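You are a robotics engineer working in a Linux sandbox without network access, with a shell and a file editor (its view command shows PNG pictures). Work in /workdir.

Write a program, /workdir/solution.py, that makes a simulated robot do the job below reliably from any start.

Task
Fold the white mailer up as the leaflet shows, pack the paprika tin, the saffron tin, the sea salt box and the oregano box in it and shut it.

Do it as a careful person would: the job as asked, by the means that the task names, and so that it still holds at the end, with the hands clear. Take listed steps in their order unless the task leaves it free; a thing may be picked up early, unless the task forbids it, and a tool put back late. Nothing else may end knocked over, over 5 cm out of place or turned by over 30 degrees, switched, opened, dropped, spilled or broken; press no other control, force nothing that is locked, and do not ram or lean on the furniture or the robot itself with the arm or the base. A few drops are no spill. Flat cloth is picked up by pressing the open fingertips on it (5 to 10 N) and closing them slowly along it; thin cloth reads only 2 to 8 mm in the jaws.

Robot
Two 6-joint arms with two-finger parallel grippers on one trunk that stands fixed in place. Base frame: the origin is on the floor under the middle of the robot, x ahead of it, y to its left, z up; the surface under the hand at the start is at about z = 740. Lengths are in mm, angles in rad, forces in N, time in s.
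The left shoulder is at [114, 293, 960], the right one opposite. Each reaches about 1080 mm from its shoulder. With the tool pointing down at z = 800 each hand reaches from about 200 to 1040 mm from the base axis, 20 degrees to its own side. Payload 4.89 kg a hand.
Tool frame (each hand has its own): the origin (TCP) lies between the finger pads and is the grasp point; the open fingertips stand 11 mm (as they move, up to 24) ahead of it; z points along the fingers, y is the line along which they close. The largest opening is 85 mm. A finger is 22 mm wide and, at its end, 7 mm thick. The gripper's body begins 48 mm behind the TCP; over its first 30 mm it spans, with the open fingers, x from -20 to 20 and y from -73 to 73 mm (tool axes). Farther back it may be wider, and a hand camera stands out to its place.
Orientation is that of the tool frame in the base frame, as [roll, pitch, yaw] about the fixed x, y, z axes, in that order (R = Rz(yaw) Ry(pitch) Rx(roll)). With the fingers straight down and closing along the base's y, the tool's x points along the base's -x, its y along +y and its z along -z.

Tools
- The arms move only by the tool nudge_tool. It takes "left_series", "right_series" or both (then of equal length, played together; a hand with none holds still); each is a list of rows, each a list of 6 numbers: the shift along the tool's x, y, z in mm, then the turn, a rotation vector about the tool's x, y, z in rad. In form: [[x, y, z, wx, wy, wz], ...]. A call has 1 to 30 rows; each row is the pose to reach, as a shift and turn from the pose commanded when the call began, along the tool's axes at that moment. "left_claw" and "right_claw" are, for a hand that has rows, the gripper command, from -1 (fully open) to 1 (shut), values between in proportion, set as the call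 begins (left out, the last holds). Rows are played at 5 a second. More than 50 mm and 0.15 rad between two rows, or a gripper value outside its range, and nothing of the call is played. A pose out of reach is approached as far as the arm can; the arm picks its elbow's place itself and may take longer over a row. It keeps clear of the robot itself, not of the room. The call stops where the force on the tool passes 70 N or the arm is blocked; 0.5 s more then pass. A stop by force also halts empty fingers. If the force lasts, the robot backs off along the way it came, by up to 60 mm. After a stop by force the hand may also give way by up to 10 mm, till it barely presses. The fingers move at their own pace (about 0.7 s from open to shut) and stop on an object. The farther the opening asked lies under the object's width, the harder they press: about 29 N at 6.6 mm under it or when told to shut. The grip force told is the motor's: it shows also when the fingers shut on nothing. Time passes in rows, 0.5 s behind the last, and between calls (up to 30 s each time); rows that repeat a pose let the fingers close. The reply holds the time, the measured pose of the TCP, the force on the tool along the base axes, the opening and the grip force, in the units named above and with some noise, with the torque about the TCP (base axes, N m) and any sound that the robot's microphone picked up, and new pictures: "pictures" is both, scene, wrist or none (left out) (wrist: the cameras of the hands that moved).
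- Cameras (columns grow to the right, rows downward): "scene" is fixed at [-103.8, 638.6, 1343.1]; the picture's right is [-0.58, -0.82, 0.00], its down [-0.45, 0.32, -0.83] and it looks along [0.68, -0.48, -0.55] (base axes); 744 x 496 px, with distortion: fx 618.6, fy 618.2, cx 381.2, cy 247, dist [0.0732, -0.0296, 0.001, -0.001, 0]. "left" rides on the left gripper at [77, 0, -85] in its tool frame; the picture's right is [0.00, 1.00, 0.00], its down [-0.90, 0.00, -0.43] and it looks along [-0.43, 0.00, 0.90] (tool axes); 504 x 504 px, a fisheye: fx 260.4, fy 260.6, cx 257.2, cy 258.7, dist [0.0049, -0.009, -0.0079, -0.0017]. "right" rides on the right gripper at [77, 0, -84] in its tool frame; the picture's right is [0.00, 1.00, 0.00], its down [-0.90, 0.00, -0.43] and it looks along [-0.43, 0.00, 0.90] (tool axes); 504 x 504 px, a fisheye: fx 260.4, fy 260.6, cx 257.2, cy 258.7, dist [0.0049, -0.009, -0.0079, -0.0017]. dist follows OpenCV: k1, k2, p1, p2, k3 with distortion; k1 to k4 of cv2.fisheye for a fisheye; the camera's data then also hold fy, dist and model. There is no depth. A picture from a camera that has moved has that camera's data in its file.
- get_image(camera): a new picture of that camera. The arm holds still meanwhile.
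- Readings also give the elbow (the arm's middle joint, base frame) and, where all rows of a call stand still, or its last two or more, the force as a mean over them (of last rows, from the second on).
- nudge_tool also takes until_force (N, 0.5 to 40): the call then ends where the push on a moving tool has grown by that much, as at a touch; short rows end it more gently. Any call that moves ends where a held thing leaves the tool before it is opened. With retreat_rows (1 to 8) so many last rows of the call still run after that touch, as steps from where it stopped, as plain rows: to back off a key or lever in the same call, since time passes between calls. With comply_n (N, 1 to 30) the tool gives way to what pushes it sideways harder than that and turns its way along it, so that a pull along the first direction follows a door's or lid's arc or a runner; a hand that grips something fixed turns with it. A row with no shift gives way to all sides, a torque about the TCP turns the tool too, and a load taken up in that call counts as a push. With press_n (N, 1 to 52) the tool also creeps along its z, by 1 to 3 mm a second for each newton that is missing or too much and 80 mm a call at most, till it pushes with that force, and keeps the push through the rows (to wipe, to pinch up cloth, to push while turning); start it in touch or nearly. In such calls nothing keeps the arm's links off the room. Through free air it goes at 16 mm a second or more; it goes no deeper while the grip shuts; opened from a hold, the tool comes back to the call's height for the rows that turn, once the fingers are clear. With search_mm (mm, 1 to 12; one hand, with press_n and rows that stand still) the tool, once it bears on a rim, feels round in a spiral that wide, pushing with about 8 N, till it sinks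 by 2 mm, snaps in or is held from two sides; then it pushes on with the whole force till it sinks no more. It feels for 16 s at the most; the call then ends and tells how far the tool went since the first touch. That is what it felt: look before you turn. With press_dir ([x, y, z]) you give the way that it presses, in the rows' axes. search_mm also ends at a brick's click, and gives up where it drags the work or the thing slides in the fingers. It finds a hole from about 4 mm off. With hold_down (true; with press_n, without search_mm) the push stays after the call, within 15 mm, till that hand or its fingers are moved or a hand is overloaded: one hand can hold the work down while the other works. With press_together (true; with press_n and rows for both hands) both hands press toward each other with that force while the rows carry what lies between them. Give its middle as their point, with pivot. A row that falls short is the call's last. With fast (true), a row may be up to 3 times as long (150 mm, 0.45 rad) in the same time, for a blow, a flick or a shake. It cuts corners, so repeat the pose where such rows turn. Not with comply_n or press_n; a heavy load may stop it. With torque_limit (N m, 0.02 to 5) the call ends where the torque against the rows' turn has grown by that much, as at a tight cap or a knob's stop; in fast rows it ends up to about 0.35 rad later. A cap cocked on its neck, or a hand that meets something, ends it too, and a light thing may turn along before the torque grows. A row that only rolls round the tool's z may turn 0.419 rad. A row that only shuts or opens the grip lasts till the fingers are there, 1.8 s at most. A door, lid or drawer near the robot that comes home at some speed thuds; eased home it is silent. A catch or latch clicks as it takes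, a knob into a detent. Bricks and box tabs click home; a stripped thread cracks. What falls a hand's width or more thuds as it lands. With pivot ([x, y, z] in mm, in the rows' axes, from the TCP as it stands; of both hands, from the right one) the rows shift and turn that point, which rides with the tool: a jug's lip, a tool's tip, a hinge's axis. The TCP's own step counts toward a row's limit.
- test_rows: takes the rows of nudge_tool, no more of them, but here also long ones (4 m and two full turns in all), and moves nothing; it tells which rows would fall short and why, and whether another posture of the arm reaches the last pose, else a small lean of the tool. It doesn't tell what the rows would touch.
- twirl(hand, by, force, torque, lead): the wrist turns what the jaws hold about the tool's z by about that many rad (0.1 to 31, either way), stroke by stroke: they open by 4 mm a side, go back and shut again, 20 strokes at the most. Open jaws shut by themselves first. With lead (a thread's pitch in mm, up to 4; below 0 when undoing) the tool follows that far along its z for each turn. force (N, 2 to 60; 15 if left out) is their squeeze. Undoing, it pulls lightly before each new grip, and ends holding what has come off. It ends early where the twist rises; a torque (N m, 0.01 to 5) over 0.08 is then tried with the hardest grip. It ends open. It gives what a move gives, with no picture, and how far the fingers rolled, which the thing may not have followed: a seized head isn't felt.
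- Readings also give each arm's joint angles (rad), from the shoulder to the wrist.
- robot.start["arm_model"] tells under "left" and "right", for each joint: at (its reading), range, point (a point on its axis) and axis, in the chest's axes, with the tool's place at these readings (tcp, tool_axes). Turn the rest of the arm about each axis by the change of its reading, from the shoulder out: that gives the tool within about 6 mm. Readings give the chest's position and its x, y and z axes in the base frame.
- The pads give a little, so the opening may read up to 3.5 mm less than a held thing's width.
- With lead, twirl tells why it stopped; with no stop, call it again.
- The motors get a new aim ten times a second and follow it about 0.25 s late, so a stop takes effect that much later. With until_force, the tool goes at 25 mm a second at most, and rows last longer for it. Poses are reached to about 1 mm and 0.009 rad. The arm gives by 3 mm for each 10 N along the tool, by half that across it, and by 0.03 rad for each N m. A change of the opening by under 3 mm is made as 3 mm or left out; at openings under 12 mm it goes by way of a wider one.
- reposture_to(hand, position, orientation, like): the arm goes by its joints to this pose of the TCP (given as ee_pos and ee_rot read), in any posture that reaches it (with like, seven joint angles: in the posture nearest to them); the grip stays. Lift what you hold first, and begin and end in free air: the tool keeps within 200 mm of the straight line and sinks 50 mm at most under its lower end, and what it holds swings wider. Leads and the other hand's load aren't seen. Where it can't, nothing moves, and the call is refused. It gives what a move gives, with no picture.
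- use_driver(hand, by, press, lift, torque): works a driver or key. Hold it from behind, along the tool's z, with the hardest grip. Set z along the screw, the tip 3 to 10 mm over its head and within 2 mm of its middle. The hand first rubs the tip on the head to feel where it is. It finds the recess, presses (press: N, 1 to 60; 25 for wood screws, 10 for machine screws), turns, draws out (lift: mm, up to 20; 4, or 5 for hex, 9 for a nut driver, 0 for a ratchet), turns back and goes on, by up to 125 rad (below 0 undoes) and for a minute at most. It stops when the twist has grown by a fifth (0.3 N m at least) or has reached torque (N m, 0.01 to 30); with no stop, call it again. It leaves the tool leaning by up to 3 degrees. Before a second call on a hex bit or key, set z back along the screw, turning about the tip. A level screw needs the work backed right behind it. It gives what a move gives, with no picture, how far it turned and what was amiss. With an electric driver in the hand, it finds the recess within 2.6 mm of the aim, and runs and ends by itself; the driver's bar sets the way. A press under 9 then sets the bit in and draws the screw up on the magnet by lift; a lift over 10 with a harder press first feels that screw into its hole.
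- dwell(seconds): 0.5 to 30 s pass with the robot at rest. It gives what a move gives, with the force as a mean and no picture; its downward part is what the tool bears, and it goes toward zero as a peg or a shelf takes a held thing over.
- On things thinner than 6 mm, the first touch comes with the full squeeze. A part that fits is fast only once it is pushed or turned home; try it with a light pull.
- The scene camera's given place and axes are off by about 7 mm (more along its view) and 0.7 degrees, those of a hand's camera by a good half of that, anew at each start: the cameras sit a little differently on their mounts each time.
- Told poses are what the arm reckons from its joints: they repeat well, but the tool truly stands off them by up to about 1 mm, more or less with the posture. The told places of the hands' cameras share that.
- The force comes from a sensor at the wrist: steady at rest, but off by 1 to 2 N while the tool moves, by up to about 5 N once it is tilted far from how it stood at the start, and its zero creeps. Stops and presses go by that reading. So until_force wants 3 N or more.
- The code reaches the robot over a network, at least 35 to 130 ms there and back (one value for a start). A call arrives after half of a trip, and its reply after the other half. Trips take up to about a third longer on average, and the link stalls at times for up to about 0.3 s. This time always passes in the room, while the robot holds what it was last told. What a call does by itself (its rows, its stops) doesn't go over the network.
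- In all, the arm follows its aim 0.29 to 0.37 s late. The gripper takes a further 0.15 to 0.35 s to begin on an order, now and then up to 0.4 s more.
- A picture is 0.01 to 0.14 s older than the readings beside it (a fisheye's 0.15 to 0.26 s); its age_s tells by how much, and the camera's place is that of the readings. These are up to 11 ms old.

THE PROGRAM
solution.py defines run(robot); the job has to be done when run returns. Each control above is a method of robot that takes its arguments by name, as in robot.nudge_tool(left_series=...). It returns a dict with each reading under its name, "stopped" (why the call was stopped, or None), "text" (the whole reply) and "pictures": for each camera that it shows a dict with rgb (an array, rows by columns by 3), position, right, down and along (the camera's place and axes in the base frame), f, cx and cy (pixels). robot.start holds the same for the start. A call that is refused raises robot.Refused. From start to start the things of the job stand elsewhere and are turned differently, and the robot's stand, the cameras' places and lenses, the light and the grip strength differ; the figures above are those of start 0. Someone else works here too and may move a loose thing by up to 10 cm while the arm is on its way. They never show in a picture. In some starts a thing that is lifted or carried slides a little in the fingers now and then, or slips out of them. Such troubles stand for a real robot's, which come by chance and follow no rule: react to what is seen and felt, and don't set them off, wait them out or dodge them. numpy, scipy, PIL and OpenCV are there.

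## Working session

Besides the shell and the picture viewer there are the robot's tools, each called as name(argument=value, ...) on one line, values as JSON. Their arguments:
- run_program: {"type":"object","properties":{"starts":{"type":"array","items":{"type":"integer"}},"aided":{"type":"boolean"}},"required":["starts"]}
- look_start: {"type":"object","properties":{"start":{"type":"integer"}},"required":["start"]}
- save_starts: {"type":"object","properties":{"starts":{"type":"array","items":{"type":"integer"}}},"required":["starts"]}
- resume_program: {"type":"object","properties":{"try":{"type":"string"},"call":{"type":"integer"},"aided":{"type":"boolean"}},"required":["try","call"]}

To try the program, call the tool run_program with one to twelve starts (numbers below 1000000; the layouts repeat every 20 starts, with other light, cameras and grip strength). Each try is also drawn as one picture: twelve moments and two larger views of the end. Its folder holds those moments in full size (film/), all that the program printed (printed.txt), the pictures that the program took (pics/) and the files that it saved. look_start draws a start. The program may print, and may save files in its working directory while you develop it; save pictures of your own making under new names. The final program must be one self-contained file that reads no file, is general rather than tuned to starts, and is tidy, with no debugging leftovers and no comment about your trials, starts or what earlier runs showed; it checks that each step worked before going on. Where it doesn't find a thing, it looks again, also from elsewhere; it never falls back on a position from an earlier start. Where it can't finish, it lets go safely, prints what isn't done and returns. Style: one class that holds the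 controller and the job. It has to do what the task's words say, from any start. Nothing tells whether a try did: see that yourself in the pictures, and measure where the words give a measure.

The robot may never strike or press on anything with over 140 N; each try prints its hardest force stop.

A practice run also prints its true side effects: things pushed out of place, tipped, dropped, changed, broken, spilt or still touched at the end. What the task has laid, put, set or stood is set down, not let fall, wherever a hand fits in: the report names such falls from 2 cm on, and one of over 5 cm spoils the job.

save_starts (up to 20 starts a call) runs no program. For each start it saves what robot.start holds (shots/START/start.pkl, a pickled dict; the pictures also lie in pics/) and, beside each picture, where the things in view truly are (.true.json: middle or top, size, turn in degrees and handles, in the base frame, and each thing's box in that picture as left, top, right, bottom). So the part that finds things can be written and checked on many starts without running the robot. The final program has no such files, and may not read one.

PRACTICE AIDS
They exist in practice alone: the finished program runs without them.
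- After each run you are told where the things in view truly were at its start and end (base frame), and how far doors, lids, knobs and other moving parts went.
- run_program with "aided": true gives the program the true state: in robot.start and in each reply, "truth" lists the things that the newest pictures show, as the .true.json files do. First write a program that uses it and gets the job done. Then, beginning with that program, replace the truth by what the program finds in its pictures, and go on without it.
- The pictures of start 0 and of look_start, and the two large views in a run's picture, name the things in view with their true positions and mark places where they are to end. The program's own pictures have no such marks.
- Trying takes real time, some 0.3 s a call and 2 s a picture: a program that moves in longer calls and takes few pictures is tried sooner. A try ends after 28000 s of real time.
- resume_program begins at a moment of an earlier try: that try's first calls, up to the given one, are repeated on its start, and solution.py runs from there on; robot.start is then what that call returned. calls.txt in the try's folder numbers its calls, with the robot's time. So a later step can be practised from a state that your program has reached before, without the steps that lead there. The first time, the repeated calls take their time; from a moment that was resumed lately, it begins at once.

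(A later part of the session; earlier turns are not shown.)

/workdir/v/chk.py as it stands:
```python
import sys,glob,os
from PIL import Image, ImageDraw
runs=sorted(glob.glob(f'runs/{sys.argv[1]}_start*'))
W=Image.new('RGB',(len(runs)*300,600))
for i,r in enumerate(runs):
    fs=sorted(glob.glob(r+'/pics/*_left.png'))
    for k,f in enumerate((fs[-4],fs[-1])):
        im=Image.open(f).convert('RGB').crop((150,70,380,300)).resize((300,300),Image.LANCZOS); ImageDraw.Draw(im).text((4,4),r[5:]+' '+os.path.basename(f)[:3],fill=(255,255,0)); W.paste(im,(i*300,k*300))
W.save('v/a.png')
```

View /workdir/v/a.png

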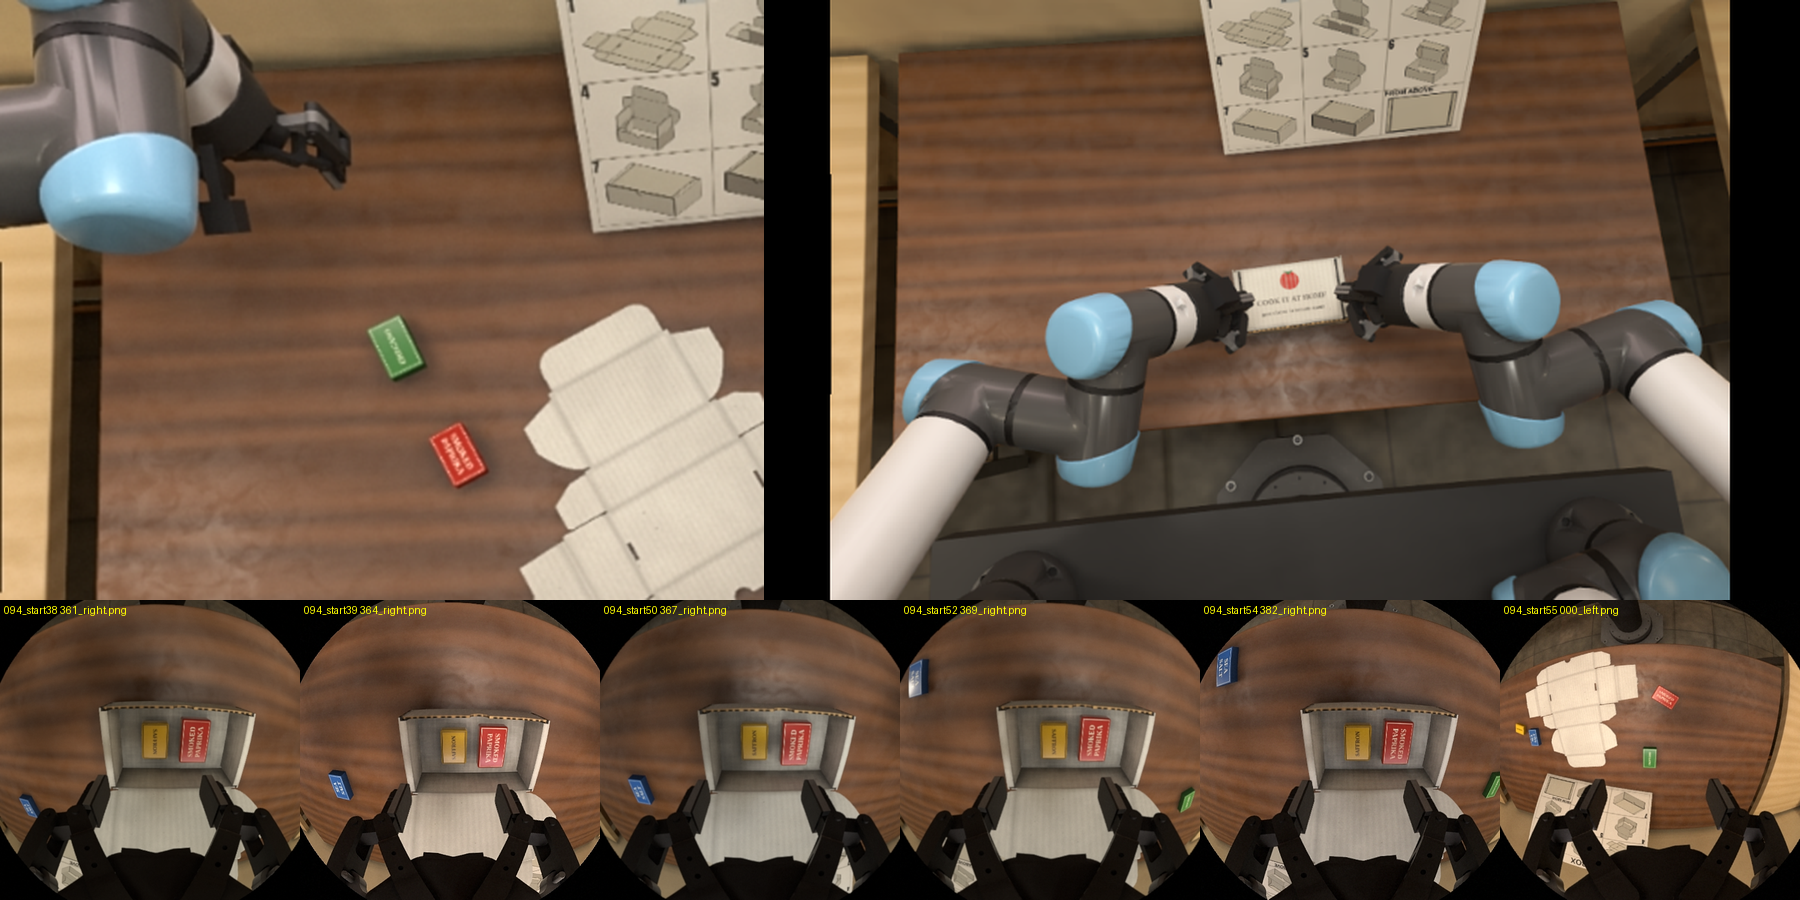

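run_program(starts=[40,41,42,43,44,45])

```text
start 40: the program ran to its end; ended at 932 s after 407 calls; force stops 0; side effects: none; picture: runs/095_start40/film.png
truly, at the start (base frame, mm): white mailer middle [468.0, 108.0, 741.0], turned -96.0 degrees; paprika tin middle [585.0, 433.0, 749.0], turned -142.0 degrees; white mailer inside top [472.0, 107.0, 743.0], turned -96.0 degrees; saffron tin middle [560.0, -94.0, 748.0], turned -84.0 degrees; sea salt box middle [543.0, -170.0, 749.0], turned 179.0 degrees; oregano box middle [397.0, 443.0, 749.0], turned 154.0 degrees; white mailer right back ear middle [532.0, -7.0, 741.0], turned to 0.0 degrees (shut 90.0, open 0.0); white mailer right lid wing middle [612.0, -5.0, 741.0], turned to 0.0 degrees (shut 90.0, open 0.0); white mailer right wall top middle [452.0, -36.0, 741.0], turned to -0.0 degrees (shut 90.0, open 0.0); white mailer right outer wall middle [455.0, -6.0, 741.0], turned to -0.0 degrees (shut 90.0, open 0.0); white mailer right inner wall middle [449.0, -65.0, 741.0], turned to -0.0 degrees (shut 90.0, open 0.0); white mailer back wall middle [546.0, 99.0, 741.0], turned to -0.0 degrees (shut 90.0, open 0.0); white mailer lid middle [622.0, 91.0, 741.0], turned to -0.0 degrees (shut 90.0, open 0.0); white mailer left inner wall middle [488.0, 281.0, 741.0], turned to -0.0 degrees (shut 90.0, open 0.0); white mailer tuck flap middle [694.0, 82.0, 741.0], turned to -0.0 degrees (shut 90.0, open 0.0); white mailer left wall top middle [484.0, 252.0, 741.0], turned to -0.0 degrees (shut 90.0, open 0.0)
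truly, at the end (base frame, mm): white mailer right wall top middle [465.0, -83.0, 794.0], turned to 94.8 degrees (shut 90.0, open 0.0); white mailer left wall top middle [465.0, 88.0, 794.0], turned to 94.4 degrees (shut 90.0, open 0.0); white mailer lid middle [465.0, 2.0, 792.0], turned to 91.2 degrees (shut 90.0, open 0.0); white mailer right lid wing middle [465.0, -73.0, 773.0], turned to 93.9 degrees (shut 90.0, open 0.0); white mailer left lid wing middle [465.0, 78.0, 773.0], turned to 93.6 degrees (shut 90.0, open 0.0); white mailer right inner wall middle [465.0, -79.0, 768.0], turned to 84.4 degrees (shut 90.0, open 0.0); white mailer left inner wall middle [465.0, 84.0, 768.0], turned to 84.8 degrees (shut 90.0, open 0.0); white mailer right outer wall middle [465.0, -86.0, 768.0], turned to 89.5 degrees (shut 90.0, open 0.0); white mailer left outer wall middle [465.0, 91.0, 768.0], turned to 89.5 degrees (shut 90.0, open 0.0); white mailer front wall middle [413.0, 2.0, 768.0], turned to 89.1 degrees (shut 90.0, open 0.0); white mailer tuck flap middle [416.0, 2.0, 767.0], turned to 88.3 degrees (shut 90.0, open 0.0); white mailer back wall middle [516.0, 2.0, 768.0], turned to 91.4 degrees (shut 90.0, open 0.0); mailer leaflet middle [815.0, 172.0, 873.0], turned -84.0 degrees
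truly, parts that move: white mailer right back ear turns from 90 (shut) to 0 (open) degrees: 0 at the start, -11.5 to 145.6 on the way, 89.4 at the end; white mailer right lid wing turns from 90 (shut) to 0 (open) degrees: 0 at the start, 0 to 172 on the way, 93.9 at the end; white mailer right wall top turns from 90 (shut) to 0 (open) degrees: -0 at the start, -0 to 98.3 on the way, 94.8 at the end; white mailer right outer wall turns from 90 (shut) to 0 (open) degrees: -0 at the start, -0.1 to 90.5 on the way, 89.5 at the end; white mailer right inner wall turns from 90 (shut) to 0 (open) degrees: -0 at the start, -0 to 110.2 on the way, 84.4 at the end; white mailer back wall turns from 90 (shut) to 0 (open) degrees: -0 at the start, -0 to 132.7 on the way, 91.4 at the end; white mailer lid turns from 90 (shut) to 0 (open) degrees: -0 at the start, -55.1 to 91.2 on the way, 91.2 at the end; white mailer left inner wall turns from 90 (shut) to 0 (open) degrees: -0 at the start, -0 to 109.6 on the way, 84.8 at the end
The mailer is folded, packed and shut.

start 41: the program ran to its end; ended at 930 s after 418 calls; force stops 0; side effects: none; picture: runs/095_start41/film.png
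truly, at the start (base frame, mm): white mailer middle [505.0, 11.0, 741.0], turned -162.0 degrees; paprika tin middle [454.0, 182.0, 749.0], turned 133.0 degrees; white mailer inside top [507.0, 7.0, 743.0], turned -162.0 degrees; saffron tin middle [396.0, -352.0, 748.0], turned 56.0 degrees; sea salt box middle [549.0, -394.0, 749.0], turned 104.0 degrees; oregano box middle [587.0, 233.0, 749.0], turned -4.0 degrees; white mailer tuck flap middle [577.0, -204.0, 741.0], turned to -0.0 degrees (shut 90.0, open 0.0); white mailer right lid wing middle [463.0, -166.0, 741.0], turned to 0.0 degrees (shut 90.0, open 0.0); white mailer left front ear middle [583.0, 118.0, 741.0], turned to -0.0 degrees (shut 90.0, open 0.0); white mailer lid middle [554.0, -135.0, 741.0], turned to -0.0 degrees (shut 90.0, open 0.0); white mailer left inner wall middle [670.0, 66.0, 741.0], turned to -0.0 degrees (shut 90.0, open 0.0); white mailer left wall top middle [643.0, 57.0, 741.0], turned to -0.0 degrees (shut 90.0, open 0.0); white mailer left outer wall middle [615.0, 48.0, 741.0], turned to -0.0 degrees (shut 90.0, open 0.0); white mailer front wall middle [481.0, 85.0, 741.0], turned to 0.0 degrees (shut 90.0, open 0.0); white mailer right back ear middle [428.0, -95.0, 741.0], turned to 0.0 degrees (shut 90.0, open 0.0); white mailer left lid wing middle [646.0, -106.0, 741.0], turned to 0.0 degrees (shut 90.0, open 0.0)
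truly, at the end (base frame, mm): white mailer right wall top middle [521.0, -82.0, 794.0], turned to 94.8 degrees (shut 90.0, open 0.0); white mailer left wall top middle [523.0, 88.0, 794.0], turned to 94.5 degrees (shut 90.0, open 0.0); white mailer lid middle [523.0, 3.0, 792.0], turned to 91.3 degrees (shut 90.0, open 0.0); white mailer right lid wing middle [522.0, -73.0, 773.0], turned to 94.1 degrees (shut 90.0, open 0.0); white mailer left lid wing middle [524.0, 79.0, 773.0], turned to 93.6 degrees (shut 90.0, open 0.0); white mailer left inner wall middle [523.0, 84.0, 768.0], turned to 84.7 degrees (shut 90.0, open 0.0); white mailer right inner wall middle [521.0, -78.0, 768.0], turned to 84.4 degrees (shut 90.0, open 0.0); white mailer left outer wall middle [523.0, 91.0, 768.0], turned to 89.5 degrees (shut 90.0, open 0.0); white mailer right outer wall middle [521.0, -86.0, 768.0], turned to 89.5 degrees (shut 90.0, open 0.0); white mailer front wall middle [470.0, 4.0, 768.0], turned to 89.1 degrees (shut 90.0, open 0.0); white mailer tuck flap middle [473.0, 4.0, 767.0], turned to 88.2 degrees (shut 90.0, open 0.0); white mailer back wall middle [573.0, 2.0, 768.0], turned to 91.3 degrees (shut 90.0, open 0.0); mailer leaflet middle [898.0, -109.0, 873.0], turned -87.0 degrees
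truly, parts that move: white mailer tuck flap turns from 90 (shut) to 0 (open) degrees: -0 at the start, -0 to 115.4 on the way, 88.2 at the end; white mailer right lid wing turns from 90 (shut) to 0 (open) degrees: 0 at the start, 0 to 171 on the way, 94.1 at the end; white mailer left front ear turns from 90 (shut) to 0 (open) degrees: -0 at the start, -0.4 to 145.7 on the way, 89.4 at the end; white mailer lid turns from 90 (shut) to 0 (open) degrees: -0 at the start, -54.8 to 91.3 on the way, 91.3 at the end; white mailer left inner wall turns from 90 (shut) to 0 (open) degrees: -0 at the start, -0 to 110 on the way, 84.7 at the end; white mailer left wall top turns from 90 (shut) to 0 (open) degrees: -0 at the start, -0 to 98.5 on the way, 94.5 at the end; white mailer left outer wall turns from 90 (shut) to 0 (open) degrees: -0 at the start, -0.1 to 90.5 on the way, 89.5 at the end; white mailer front wall turns from 90 (shut) to 0 (open) degrees: 0 at the start, 0 to 134.4 on the way, 89.1 at the end
The mailer is folded, packed and shut.

start 42: the program ran to its end; ended at 970 s after 430 calls; force stops 0; side effects: none; picture: runs/095_start42/film.png
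truly, at the start (base frame, mm): white mailer middle [476.0, -63.0, 741.0], turned -147.0 degrees; paprika tin middle [609.0, 169.0, 749.0], turned -75.0 degrees; white mailer inside top [478.0, -66.0, 743.0], turned -147.0 degrees; saffron tin middle [421.0, -370.0, 748.0], turned -19.0 degrees; sea salt box middle [375.0, -235.0, 749.0], turned -10.0 degrees; oregano box middle [341.0, 177.0, 749.0], turned -5.0 degrees; white mailer left inner wall middle [623.0, 31.0, 741.0], turned to -0.0 degrees (shut 90.0, open 0.0); white mailer left wall top middle [598.0, 15.0, 741.0], turned to -0.0 degrees (shut 90.0, open 0.0); white mailer left front ear middle [525.0, 59.0, 741.0], turned to -0.0 degrees (shut 90.0, open 0.0); white mailer left outer wall middle [573.0, -1.0, 741.0], turned to -0.0 degrees (shut 90.0, open 0.0); white mailer tuck flap middle [598.0, -254.0, 741.0], turned to -0.0 degrees (shut 90.0, open 0.0); white mailer right lid wing middle [479.0, -245.0, 741.0], turned to 0.0 degrees (shut 90.0, open 0.0); white mailer lid middle [559.0, -193.0, 741.0], turned to -0.0 degrees (shut 90.0, open 0.0); white mailer left back ear middle [608.0, -70.0, 741.0], turned to 0.0 degrees (shut 90.0, open 0.0); mailer leaflet middle [830.0, -77.0, 873.0], turned -103.0 degrees; white mailer right back ear middle [427.0, -185.0, 741.0], turned to 0.0 degrees (shut 90.0, open 0.0)
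truly, at the end (base frame, mm): white mailer right wall top middle [470.0, -86.0, 794.0], turned to 94.9 degrees (shut 90.0, open 0.0); white mailer left wall top middle [474.0, 84.0, 794.0], turned to 94.3 degrees (shut 90.0, open 0.0); white mailer lid middle [473.0, -1.0, 792.0], turned to 91.4 degrees (shut 90.0, open 0.0); white mailer right lid wing middle [471.0, -77.0, 773.0], turned to 92.9 degrees (shut 90.0, open 0.0); white mailer left lid wing middle [474.0, 75.0, 773.0], turned to 92.2 degrees (shut 90.0, open 0.0); white mailer right inner wall middle [470.0, -83.0, 768.0], turned to 84.3 degrees (shut 90.0, open 0.0); white mailer right outer wall middle [470.0, -90.0, 768.0], turned to 89.5 degrees (shut 90.0, open 0.0); white mailer left inner wall middle [474.0, 80.0, 768.0], turned to 84.9 degrees (shut 90.0, open 0.0); white mailer left outer wall middle [474.0, 87.0, 768.0], turned to 89.5 degrees (shut 90.0, open 0.0); white mailer front wall middle [420.0, 0.0, 768.0], turned to 89.2 degrees (shut 90.0, open 0.0); white mailer tuck flap middle [423.0, 0.0, 767.0], turned to 88.1 degrees (shut 90.0, open 0.0); white mailer back wall middle [523.0, -2.0, 768.0], turned to 91.2 degrees (shut 90.0, open 0.0); mailer leaflet middle [830.0, -77.0, 873.0], turned -103.0 degrees
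truly, parts that move: white mailer left inner wall turns from 90 (shut) to 0 (open) degrees: -0 at the start, -0 to 104.8 on the way, 84.9 at the end; white mailer left wall top turns from 90 (shut) to 0 (open) degrees: -0 at the start, -0 to 94.4 on the way, 94.3 at the end; white mailer left front ear turns from 90 (shut) to 0 (open) degrees: -0 at the start, -0 to 146.2 on the way, 89.4 at the end; white mailer left outer wall turns from 90 (shut) to 0 (open) degrees: -0 at the start, -0.1 to 90.5 on the way, 89.5 at the end; white mailer tuck flap turns from 90 (shut) to 0 (open) degrees: -0 at the start, -0.5 to 115.4 on the way, 88.1 at the end; white mailer right lid wing turns from 90 (shut) to 0 (open) degrees: 0 at the start, 0 to 169.4 on the way, 92.9 at the end; white mailer lid turns from 90 (shut) to 0 (open) degrees: -0 at the start, -54.7 to 91.4 on the way, 91.4 at the end; white mailer left back ear turns from 90 (shut) to 0 (open) degrees: 0 at the start, 0 to 141.9 on the way, 89.4 at the end
The mailer is folded, packed and shut.

start 43: the program ran to its end; ended at 972 s after 453 calls; force stops 0; side effects: none; picture: runs/095_start43/film.png
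truly, at the start (base frame, mm): white mailer middle [526.0, -101.0, 741.0], turned 52.0 degrees; paprika tin middle [316.0, 283.0, 749.0], turned 40.0 degrees; white mailer inside top [522.0, -98.0, 743.0], turned 52.0 degrees; saffron tin middle [347.0, -370.0, 748.0], turned -82.0 degrees; sea salt box middle [472.0, -383.0, 749.0], turned 75.0 degrees; oregano box middle [538.0, 238.0, 749.0], turned -67.0 degrees; white mailer right lid wing middle [461.0, 70.0, 741.0], turned to 0.0 degrees (shut 90.0, open 0.0); white mailer right back ear middle [530.0, 31.0, 741.0], turned to 0.0 degrees (shut 90.0, open 0.0); white mailer right inner wall middle [632.0, 37.0, 741.0], turned to -0.0 degrees (shut 90.0, open 0.0); white mailer right wall top middle [614.0, 14.0, 741.0], turned to -0.0 degrees (shut 90.0, open 0.0); white mailer right outer wall middle [596.0, -10.0, 741.0], turned to -0.0 degrees (shut 90.0, open 0.0); white mailer lid middle [403.0, -7.0, 741.0], turned to -0.0 degrees (shut 90.0, open 0.0); white mailer back wall middle [464.0, -53.0, 741.0], turned to -0.0 degrees (shut 90.0, open 0.0); white mailer tuck flap middle [346.0, 38.0, 741.0], turned to -0.0 degrees (shut 90.0, open 0.0); white mailer right front ear middle [652.0, -63.0, 741.0], turned to -0.0 degrees (shut 90.0, open 0.0); mailer leaflet middle [833.0, -3.0, 873.0], turned -90.0 degrees
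truly, at the end (base frame, mm): white mailer left wall top middle [461.0, 84.0, 794.0], turned to 94.7 degrees (shut 90.0, open 0.0); white mailer right wall top middle [468.0, -86.0, 794.0], turned to 94.9 degrees (shut 90.0, open 0.0); white mailer lid middle [465.0, -1.0, 792.0], turned to 91.4 degrees (shut 90.0, open 0.0); white mailer left lid wing middle [462.0, 75.0, 773.0], turned to 93.3 degrees (shut 90.0, open 0.0); white mailer right lid wing middle [468.0, -76.0, 773.0], turned to 93.6 degrees (shut 90.0, open 0.0); white mailer left inner wall middle [461.0, 81.0, 768.0], turned to 84.5 degrees (shut 90.0, open 0.0); white mailer left outer wall middle [461.0, 88.0, 768.0], turned to 89.5 degrees (shut 90.0, open 0.0); white mailer right inner wall middle [468.0, -82.0, 768.0], turned to 84.3 degrees (shut 90.0, open 0.0); white mailer right outer wall middle [468.0, -89.0, 768.0], turned to 89.5 degrees (shut 90.0, open 0.0); white mailer front wall middle [413.0, -3.0, 768.0], turned to 89.2 degrees (shut 90.0, open 0.0); white mailer tuck flap middle [416.0, -3.0, 767.0], turned to 88.1 degrees (shut 90.0, open 0.0); white mailer back wall middle [515.0, 1.0, 768.0], turned to 91.2 degrees (shut 90.0, open 0.0); mailer leaflet middle [833.0, -3.0, 873.0], turned -90.0 degrees
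truly, parts that move: white mailer right lid wing turns from 90 (shut) to 0 (open) degrees: 0 at the start, -0.1 to 170.5 on the way, 93.6 at the end; white mailer right back ear turns from 90 (shut) to 0 (open) degrees: 0 at the start, -11.7 to 144.8 on the way, 89.4 at the end; white mailer right inner wall turns from 90 (shut) to 0 (open) degrees: -0 at the start, -0 to 110 on the way, 84.3 at the end; white mailer right wall top turns from 90 (shut) to 0 (open) degrees: -0 at the start, -0 to 98.7 on the way, 94.9 at the end; white mailer right outer wall turns from 90 (shut) to 0 (open) degrees: -0 at the start, -0.1 to 90.5 on the way, 89.5 at the end; white mailer lid turns from 90 (shut) to 0 (open) degrees: -0 at the start, -54.6 to 91.4 on the way, 91.4 at the end; white mailer back wall turns from 90 (shut) to 0 (open) degrees: -0 at the start, -0 to 132.7 on the way, 91.2 at the end; white mailer tuck flap turns from 90 (shut) to 0 (open) degrees: -0 at the start, -0 to 118.6 on the way, 88.1 at the end
The mailer is folded, packed and shut.

start 44: the program ran to its end; ended at 927 s after 433 calls; force stops 0; side effects: none; picture: runs/095_start44/film.png
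truly, at the start (base frame, mm): white mailer middle [483.0, -98.0, 741.0], turned -58.0 degrees; paprika tin middle [514.0, 173.0, 749.0], turned -94.0 degrees; white mailer inside top [486.0, -96.0, 743.0], turned -58.0 degrees; saffron tin middle [389.0, -323.0, 748.0], turned -54.0 degrees; sea salt box middle [639.0, -320.0, 749.0], turned -96.0 degrees; oregano box middle [467.0, 314.0, 749.0], turned 80.0 degrees; white mailer right inner wall middle [575.0, -245.0, 741.0], turned to -0.0 degrees (shut 90.0, open 0.0); white mailer right wall top middle [560.0, -221.0, 741.0], turned to -0.0 degrees (shut 90.0, open 0.0); white mailer left lid wing middle [564.0, 66.0, 741.0], turned to 0.0 degrees (shut 90.0, open 0.0); white mailer right front ear middle [475.0, -229.0, 741.0], turned to -0.0 degrees (shut 90.0, open 0.0); white mailer left back ear middle [491.0, 34.0, 741.0], turned to 0.0 degrees (shut 90.0, open 0.0); white mailer right outer wall middle [544.0, -195.0, 741.0], turned to -0.0 degrees (shut 90.0, open 0.0); white mailer left inner wall middle [391.0, 50.0, 741.0], turned to -0.0 degrees (shut 90.0, open 0.0); white mailer left wall top middle [406.0, 25.0, 741.0], turned to -0.0 degrees (shut 90.0, open 0.0); white mailer lid middle [614.0, -16.0, 741.0], turned to -0.0 degrees (shut 90.0, open 0.0); white mailer left outer wall middle [422.0, 0.0, 741.0], turned to -0.0 degrees (shut 90.0, open 0.0)
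truly, at the end (base frame, mm): white mailer left wall top middle [464.0, 84.0, 794.0], turned to 94.7 degrees (shut 90.0, open 0.0); white mailer right wall top middle [470.0, -86.0, 794.0], turned to 94.9 degrees (shut 90.0, open 0.0); white mailer lid middle [467.0, -1.0, 792.0], turned to 91.3 degrees (shut 90.0, open 0.0); white mailer left lid wing middle [465.0, 76.0, 773.0], turned to 92.1 degrees (shut 90.0, open 0.0); white mailer right lid wing middle [470.0, -77.0, 773.0], turned to 91.6 degrees (shut 90.0, open 0.0); white mailer left inner wall middle [464.0, 81.0, 768.0], turned to 84.5 degrees (shut 90.0, open 0.0); white mailer left outer wall middle [464.0, 88.0, 768.0], turned to 89.5 degrees (shut 90.0, open 0.0); white mailer right inner wall middle [470.0, -82.0, 768.0], turned to 84.3 degrees (shut 90.0, open 0.0); white mailer right outer wall middle [470.0, -89.0, 768.0], turned to 89.5 degrees (shut 90.0, open 0.0); white mailer front wall middle [415.0, -3.0, 768.0], turned to 89.2 degrees (shut 90.0, open 0.0); white mailer tuck flap middle [418.0, -2.0, 767.0], turned to 88.2 degrees (shut 90.0, open 0.0); white mailer back wall middle [518.0, 1.0, 768.0], turned to 91.3 degrees (shut 90.0, open 0.0); mailer leaflet middle [842.0, -12.0, 873.0], turned -81.0 degrees
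truly, parts that move: white mailer right inner wall turns from 90 (shut) to 0 (open) degrees: -0 at the start, -0 to 100 on the way, 84.3 at the end; white mailer right wall top turns from 90 (shut) to 0 (open) degrees: -0 at the start, -0 to 98.4 on the way, 94.9 at the end; white mailer left lid wing turns from 90 (shut) to 0 (open) degrees: 0 at the start, 0 to 169.1 on the way, 92.1 at the end; white mailer right front ear turns from 90 (shut) to 0 (open) degrees: -0 at the start, -0 to 146.1 on the way, 89.4 at the end; white mailer left back ear turns from 90 (shut) to 0 (open) degrees: 0 at the start, 0 to 144.5 on the way, 89.4 at the end; white mailer right outer wall turns from 90 (shut) to 0 (open) degrees: -0 at the start, -0.1 to 90.5 on the way, 89.5 at the end; white mailer left inner wall turns from 90 (shut) to 0 (open) degrees: -0 at the start, -0 to 108.4 on the way, 84.5 at the end; white mailer left wall top turns from 90 (shut) to 0 (open) degrees: -0 at the start, -0 to 99.1 on the way, 94.7 at the end
The mailer is folded, packed and shut.

start 45: the program ran to its end; ended at 989 s after 456 calls; force stops 0; side effects: none; picture: runs/095_start45/film.png
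truly, at the start (base frame, mm): white mailer middle [484.0, -52.0, 741.0], turned -105.0 degrees; paprika tin middle [471.0, 355.0, 749.0], turned -150.0 degrees; white mailer inside top [488.0, -53.0, 743.0], turned -105.0 degrees; saffron tin middle [396.0, -334.0, 748.0], turned -162.0 degrees; sea salt box middle [498.0, -296.0, 749.0], turned -43.0 degrees; oregano box middle [620.0, 182.0, 749.0], turned -131.0 degrees; white mailer right lid wing middle [609.0, -186.0, 741.0], turned to 0.0 degrees (shut 90.0, open 0.0); white mailer left inner wall middle [529.0, 115.0, 741.0], turned to -0.0 degrees (shut 90.0, open 0.0); white mailer right back ear middle [530.0, -176.0, 741.0], turned to 0.0 degrees (shut 90.0, open 0.0); white mailer left wall top middle [522.0, 87.0, 741.0], turned to -0.0 degrees (shut 90.0, open 0.0); white mailer tuck flap middle [703.0, -112.0, 741.0], turned to -0.0 degrees (shut 90.0, open 0.0); mailer leaflet middle [890.0, -115.0, 873.0], turned -104.0 degrees; white mailer left back ear middle [586.0, 31.0, 741.0], turned to 0.0 degrees (shut 90.0, open 0.0); white mailer left outer wall middle [514.0, 59.0, 741.0], turned to -0.0 degrees (shut 90.0, open 0.0); white mailer lid middle [633.0, -93.0, 741.0], turned to -0.0 degrees (shut 90.0, open 0.0); white mailer right inner wall middle [439.0, -220.0, 741.0], turned to -0.0 degrees (shut 90.0, open 0.0)
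truly, at the end (base frame, mm): white mailer left wall top middle [522.0, 87.0, 794.0], turned to 94.5 degrees (shut 90.0, open 0.0); white mailer right wall top middle [521.0, -83.0, 794.0], turned to 94.9 degrees (shut 90.0, open 0.0); white mailer lid middle [522.0, 2.0, 792.0], turned to 91.3 degrees (shut 90.0, open 0.0); white mailer left lid wing middle [523.0, 76.0, 773.0], turned to 98.3 degrees (shut 90.0, open 0.0); white mailer right lid wing middle [521.0, -73.0, 773.0], turned to 95.8 degrees (shut 90.0, open 0.0); white mailer left inner wall middle [522.0, 83.0, 768.0], turned to 84.7 degrees (shut 90.0, open 0.0); white mailer left outer wall middle [522.0, 90.0, 768.0], turned to 89.5 degrees (shut 90.0, open 0.0); white mailer right inner wall middle [521.0, -80.0, 768.0], turned to 84.3 degrees (shut 90.0, open 0.0); white mailer right outer wall middle [521.0, -87.0, 768.0], turned to 89.5 degrees (shut 90.0, open 0.0); white mailer front wall middle [470.0, 2.0, 768.0], turned to 89.1 degrees (shut 90.0, open 0.0); white mailer tuck flap middle [473.0, 2.0, 767.0], turned to 88.2 degrees (shut 90.0, open 0.0); white mailer back wall middle [572.0, 1.0, 768.0], turned to 91.3 degrees (shut 90.0, open 0.0); mailer leaflet middle [890.0, -115.0, 873.0], turned -104.0 degrees
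truly, parts that move: white mailer right lid wing turns from 90 (shut) to 0 (open) degrees: 0 at the start, 0 to 169.2 on the way, 95.8 at the end; white mailer left inner wall turns from 90 (shut) to 0 (open) degrees: -0 at the start, -0 to 103 on the way, 84.7 at the end; white mailer right back ear turns from 90 (shut) to 0 (open) degrees: 0 at the start, -12.3 to 143.4 on the way, 89.4 at the end; white mailer left wall top turns from 90 (shut) to 0 (open) degrees: -0 at the start, -0 to 98.9 on the way, 94.5 at the end; white mailer tuck flap turns from 90 (shut) to 0 (open) degrees: -0 at the start, -0.7 to 114 on the way, 88.2 at the end; white mailer left back ear turns from 90 (shut) to 0 (open) degrees: 0 at the start, 0 to 144.5 on the way, 89.4 at the end; white mailer left outer wall turns from 90 (shut) to 0 (open) degrees: -0 at the start, -0.1 to 90.5 on the way, 89.5 at the end; white mailer lid turns from 90 (shut) to 0 (open) degrees: -0 at the start, -53 to 91.3 on the way, 91.3 at the end
Trouble with the right side wall: front and back wall are not upright.
The mailer is folded, packed and shut.
```

```bash
cd /workdir && cmp solution.py solution_094.py && echo same && python3 lint.py; python3 v/chk.py 095; ls runs/095; wc solution.py
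```

```text
same
undefined set()
1517 lines
 1516  9630 77922 solution.pyls: cannot access 'runs/095': No such file or directory
```

```bash
cd /workdir && ls runs | tail -30; cat v/chk.py; ls -la v/a.png
```

```text
082_start25
083_start25
084_start25
085_start37
086_start37
087_start37
088_start37
089_start37
090_start22
090_start25
091_start22
092_start26
092_start27
092_start28
092_start29
092_start31
092_start33
093_start28
094_start38
094_start39
094_start50
094_start52
094_start54
094_start55
095_start40
095_start41
095_start42
095_start43
095_start44
095_start45
import sys,glob,os
from PIL import Image, ImageDraw
runs=sorted(glob.glob(f'runs/{sys.argv[1]}_start*'))
W=Image.new('RGB',(len(runs)*300,600))
for i,r in enumerate(runs):
    fs=sorted(glob.glob(r+'/pics/*_left.png'))
    for k,f in enumerate((fs[-4],fs[-1])):
        im=Image.open(f).convert('RGB').crop((150,70,380,300)).resize((300,300),Image.LANCZOS); ImageDraw.Draw(im).text((4,4),r[5:]+' '+os.path.basename(f)[:3],fill=(255,255,0)); W.paste(im,(i*300,k*300))
W.save('v/a.png')
-rw-r--r-- 1 agent agent 1304737 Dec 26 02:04 v/a.png
```

View /workdir/v/a.png

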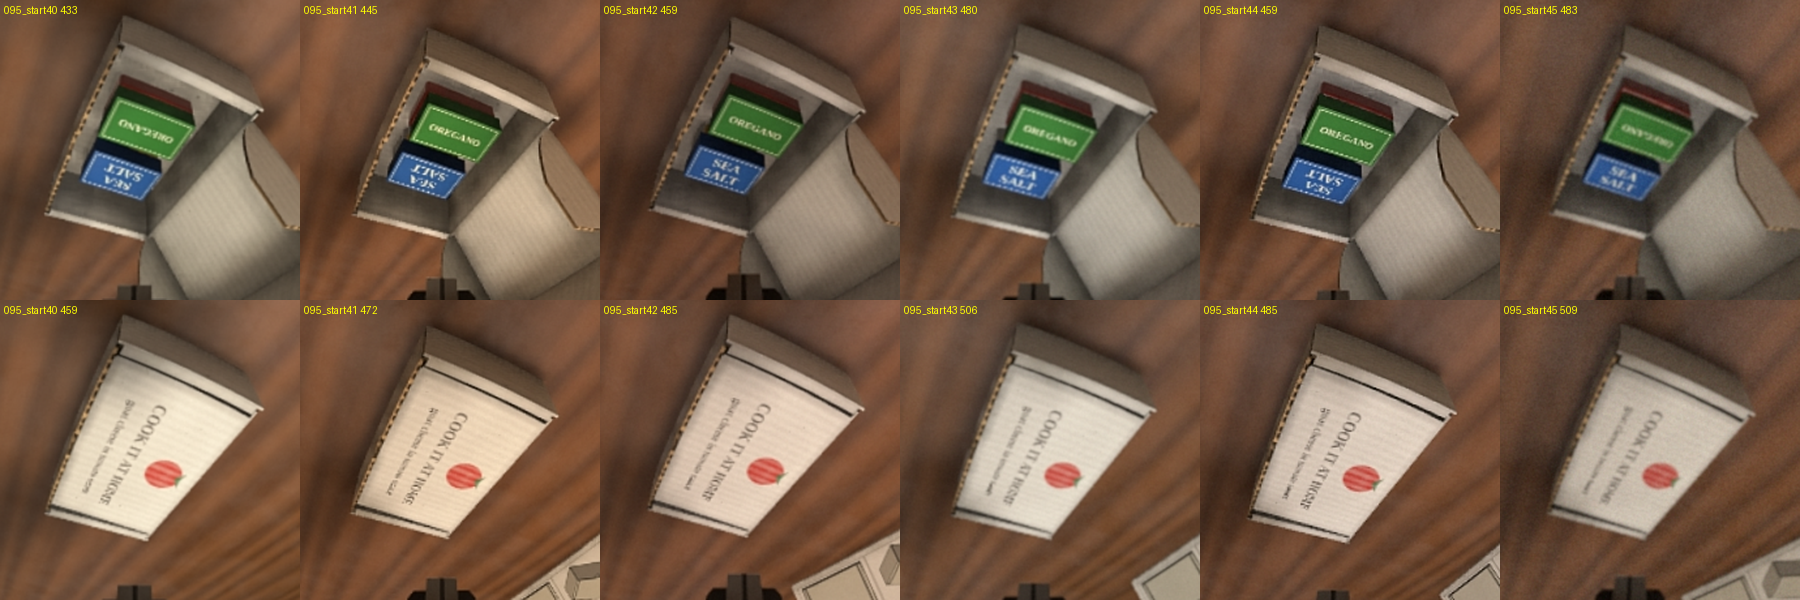

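```bash
cd /workdir && ls runs/095_start45 runs/095_start45/film; cat runs/095_start45/printed.txt; ls runs/094_start55/pics | tail -40
```

```text
runs/095_start45:
calls.txt
film
film.png
pics
printed.txt
solution.py

runs/095_start45/film:
00_0s.png
01_36s.png
02_74s.png
03_103s.png
04_158s.png
05_228s.png
06_325s.png
07_459s.png
08_636s.png
09_747s.png
10_874s.png
11_989s.png
Trouble with the right side wall: front and back wall are not upright.
The mailer is folded, packed and shut.
372_right.json
372_right.png
379_left.json
379_left.png
387_right.json
387_right.png
391_left.json
391_left.png
398_right.json
398_right.png
406_left.json
406_left.png
408_left.json
408_left.png
409_right.json
409_right.png
426_left.json
426_left.png
427_right.json
427_right.png
433_left.json
433_left.png
434_right.json
434_right.png
445_left.json
445_left.png
446_right.json
446_right.png
452_left.json
452_left.png
453_right.json
453_right.png
459_left.json
459_left.png
460_right.json
460_right.png
471_left.json
471_left.png
472_right.json
472_right.png
```

```bash
cd /workdir && cat > v/chk2.py <<'E'
import sys,glob,os
from PIL import Image, ImageDraw
runs=['runs/094_start55']+sorted(glob.glob('runs/095_start*'))
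N=9
W=Image.new('RGB',(N*220,len(runs)*220))
for i,r in enumerate(runs):
    fs=sorted(glob.glob(r+'/pics/*_left.png'))
    sel=fs[-N-4:-4]
    for k,f in enumerate(sel):
        im=Image.open(f).convert('RGB').crop((100,40,420,360)).resize((220,220),Image.LANCZOS); ImageDraw.Draw(im).text((4,4),r[5:]+' '+os.path.basename(f)[:3],fill=(255,255,0)); W.paste(im,(k*220,i*220))
W.save('v/b.png')
E
python3 v/chk2.py
```

```text
(no output)
```

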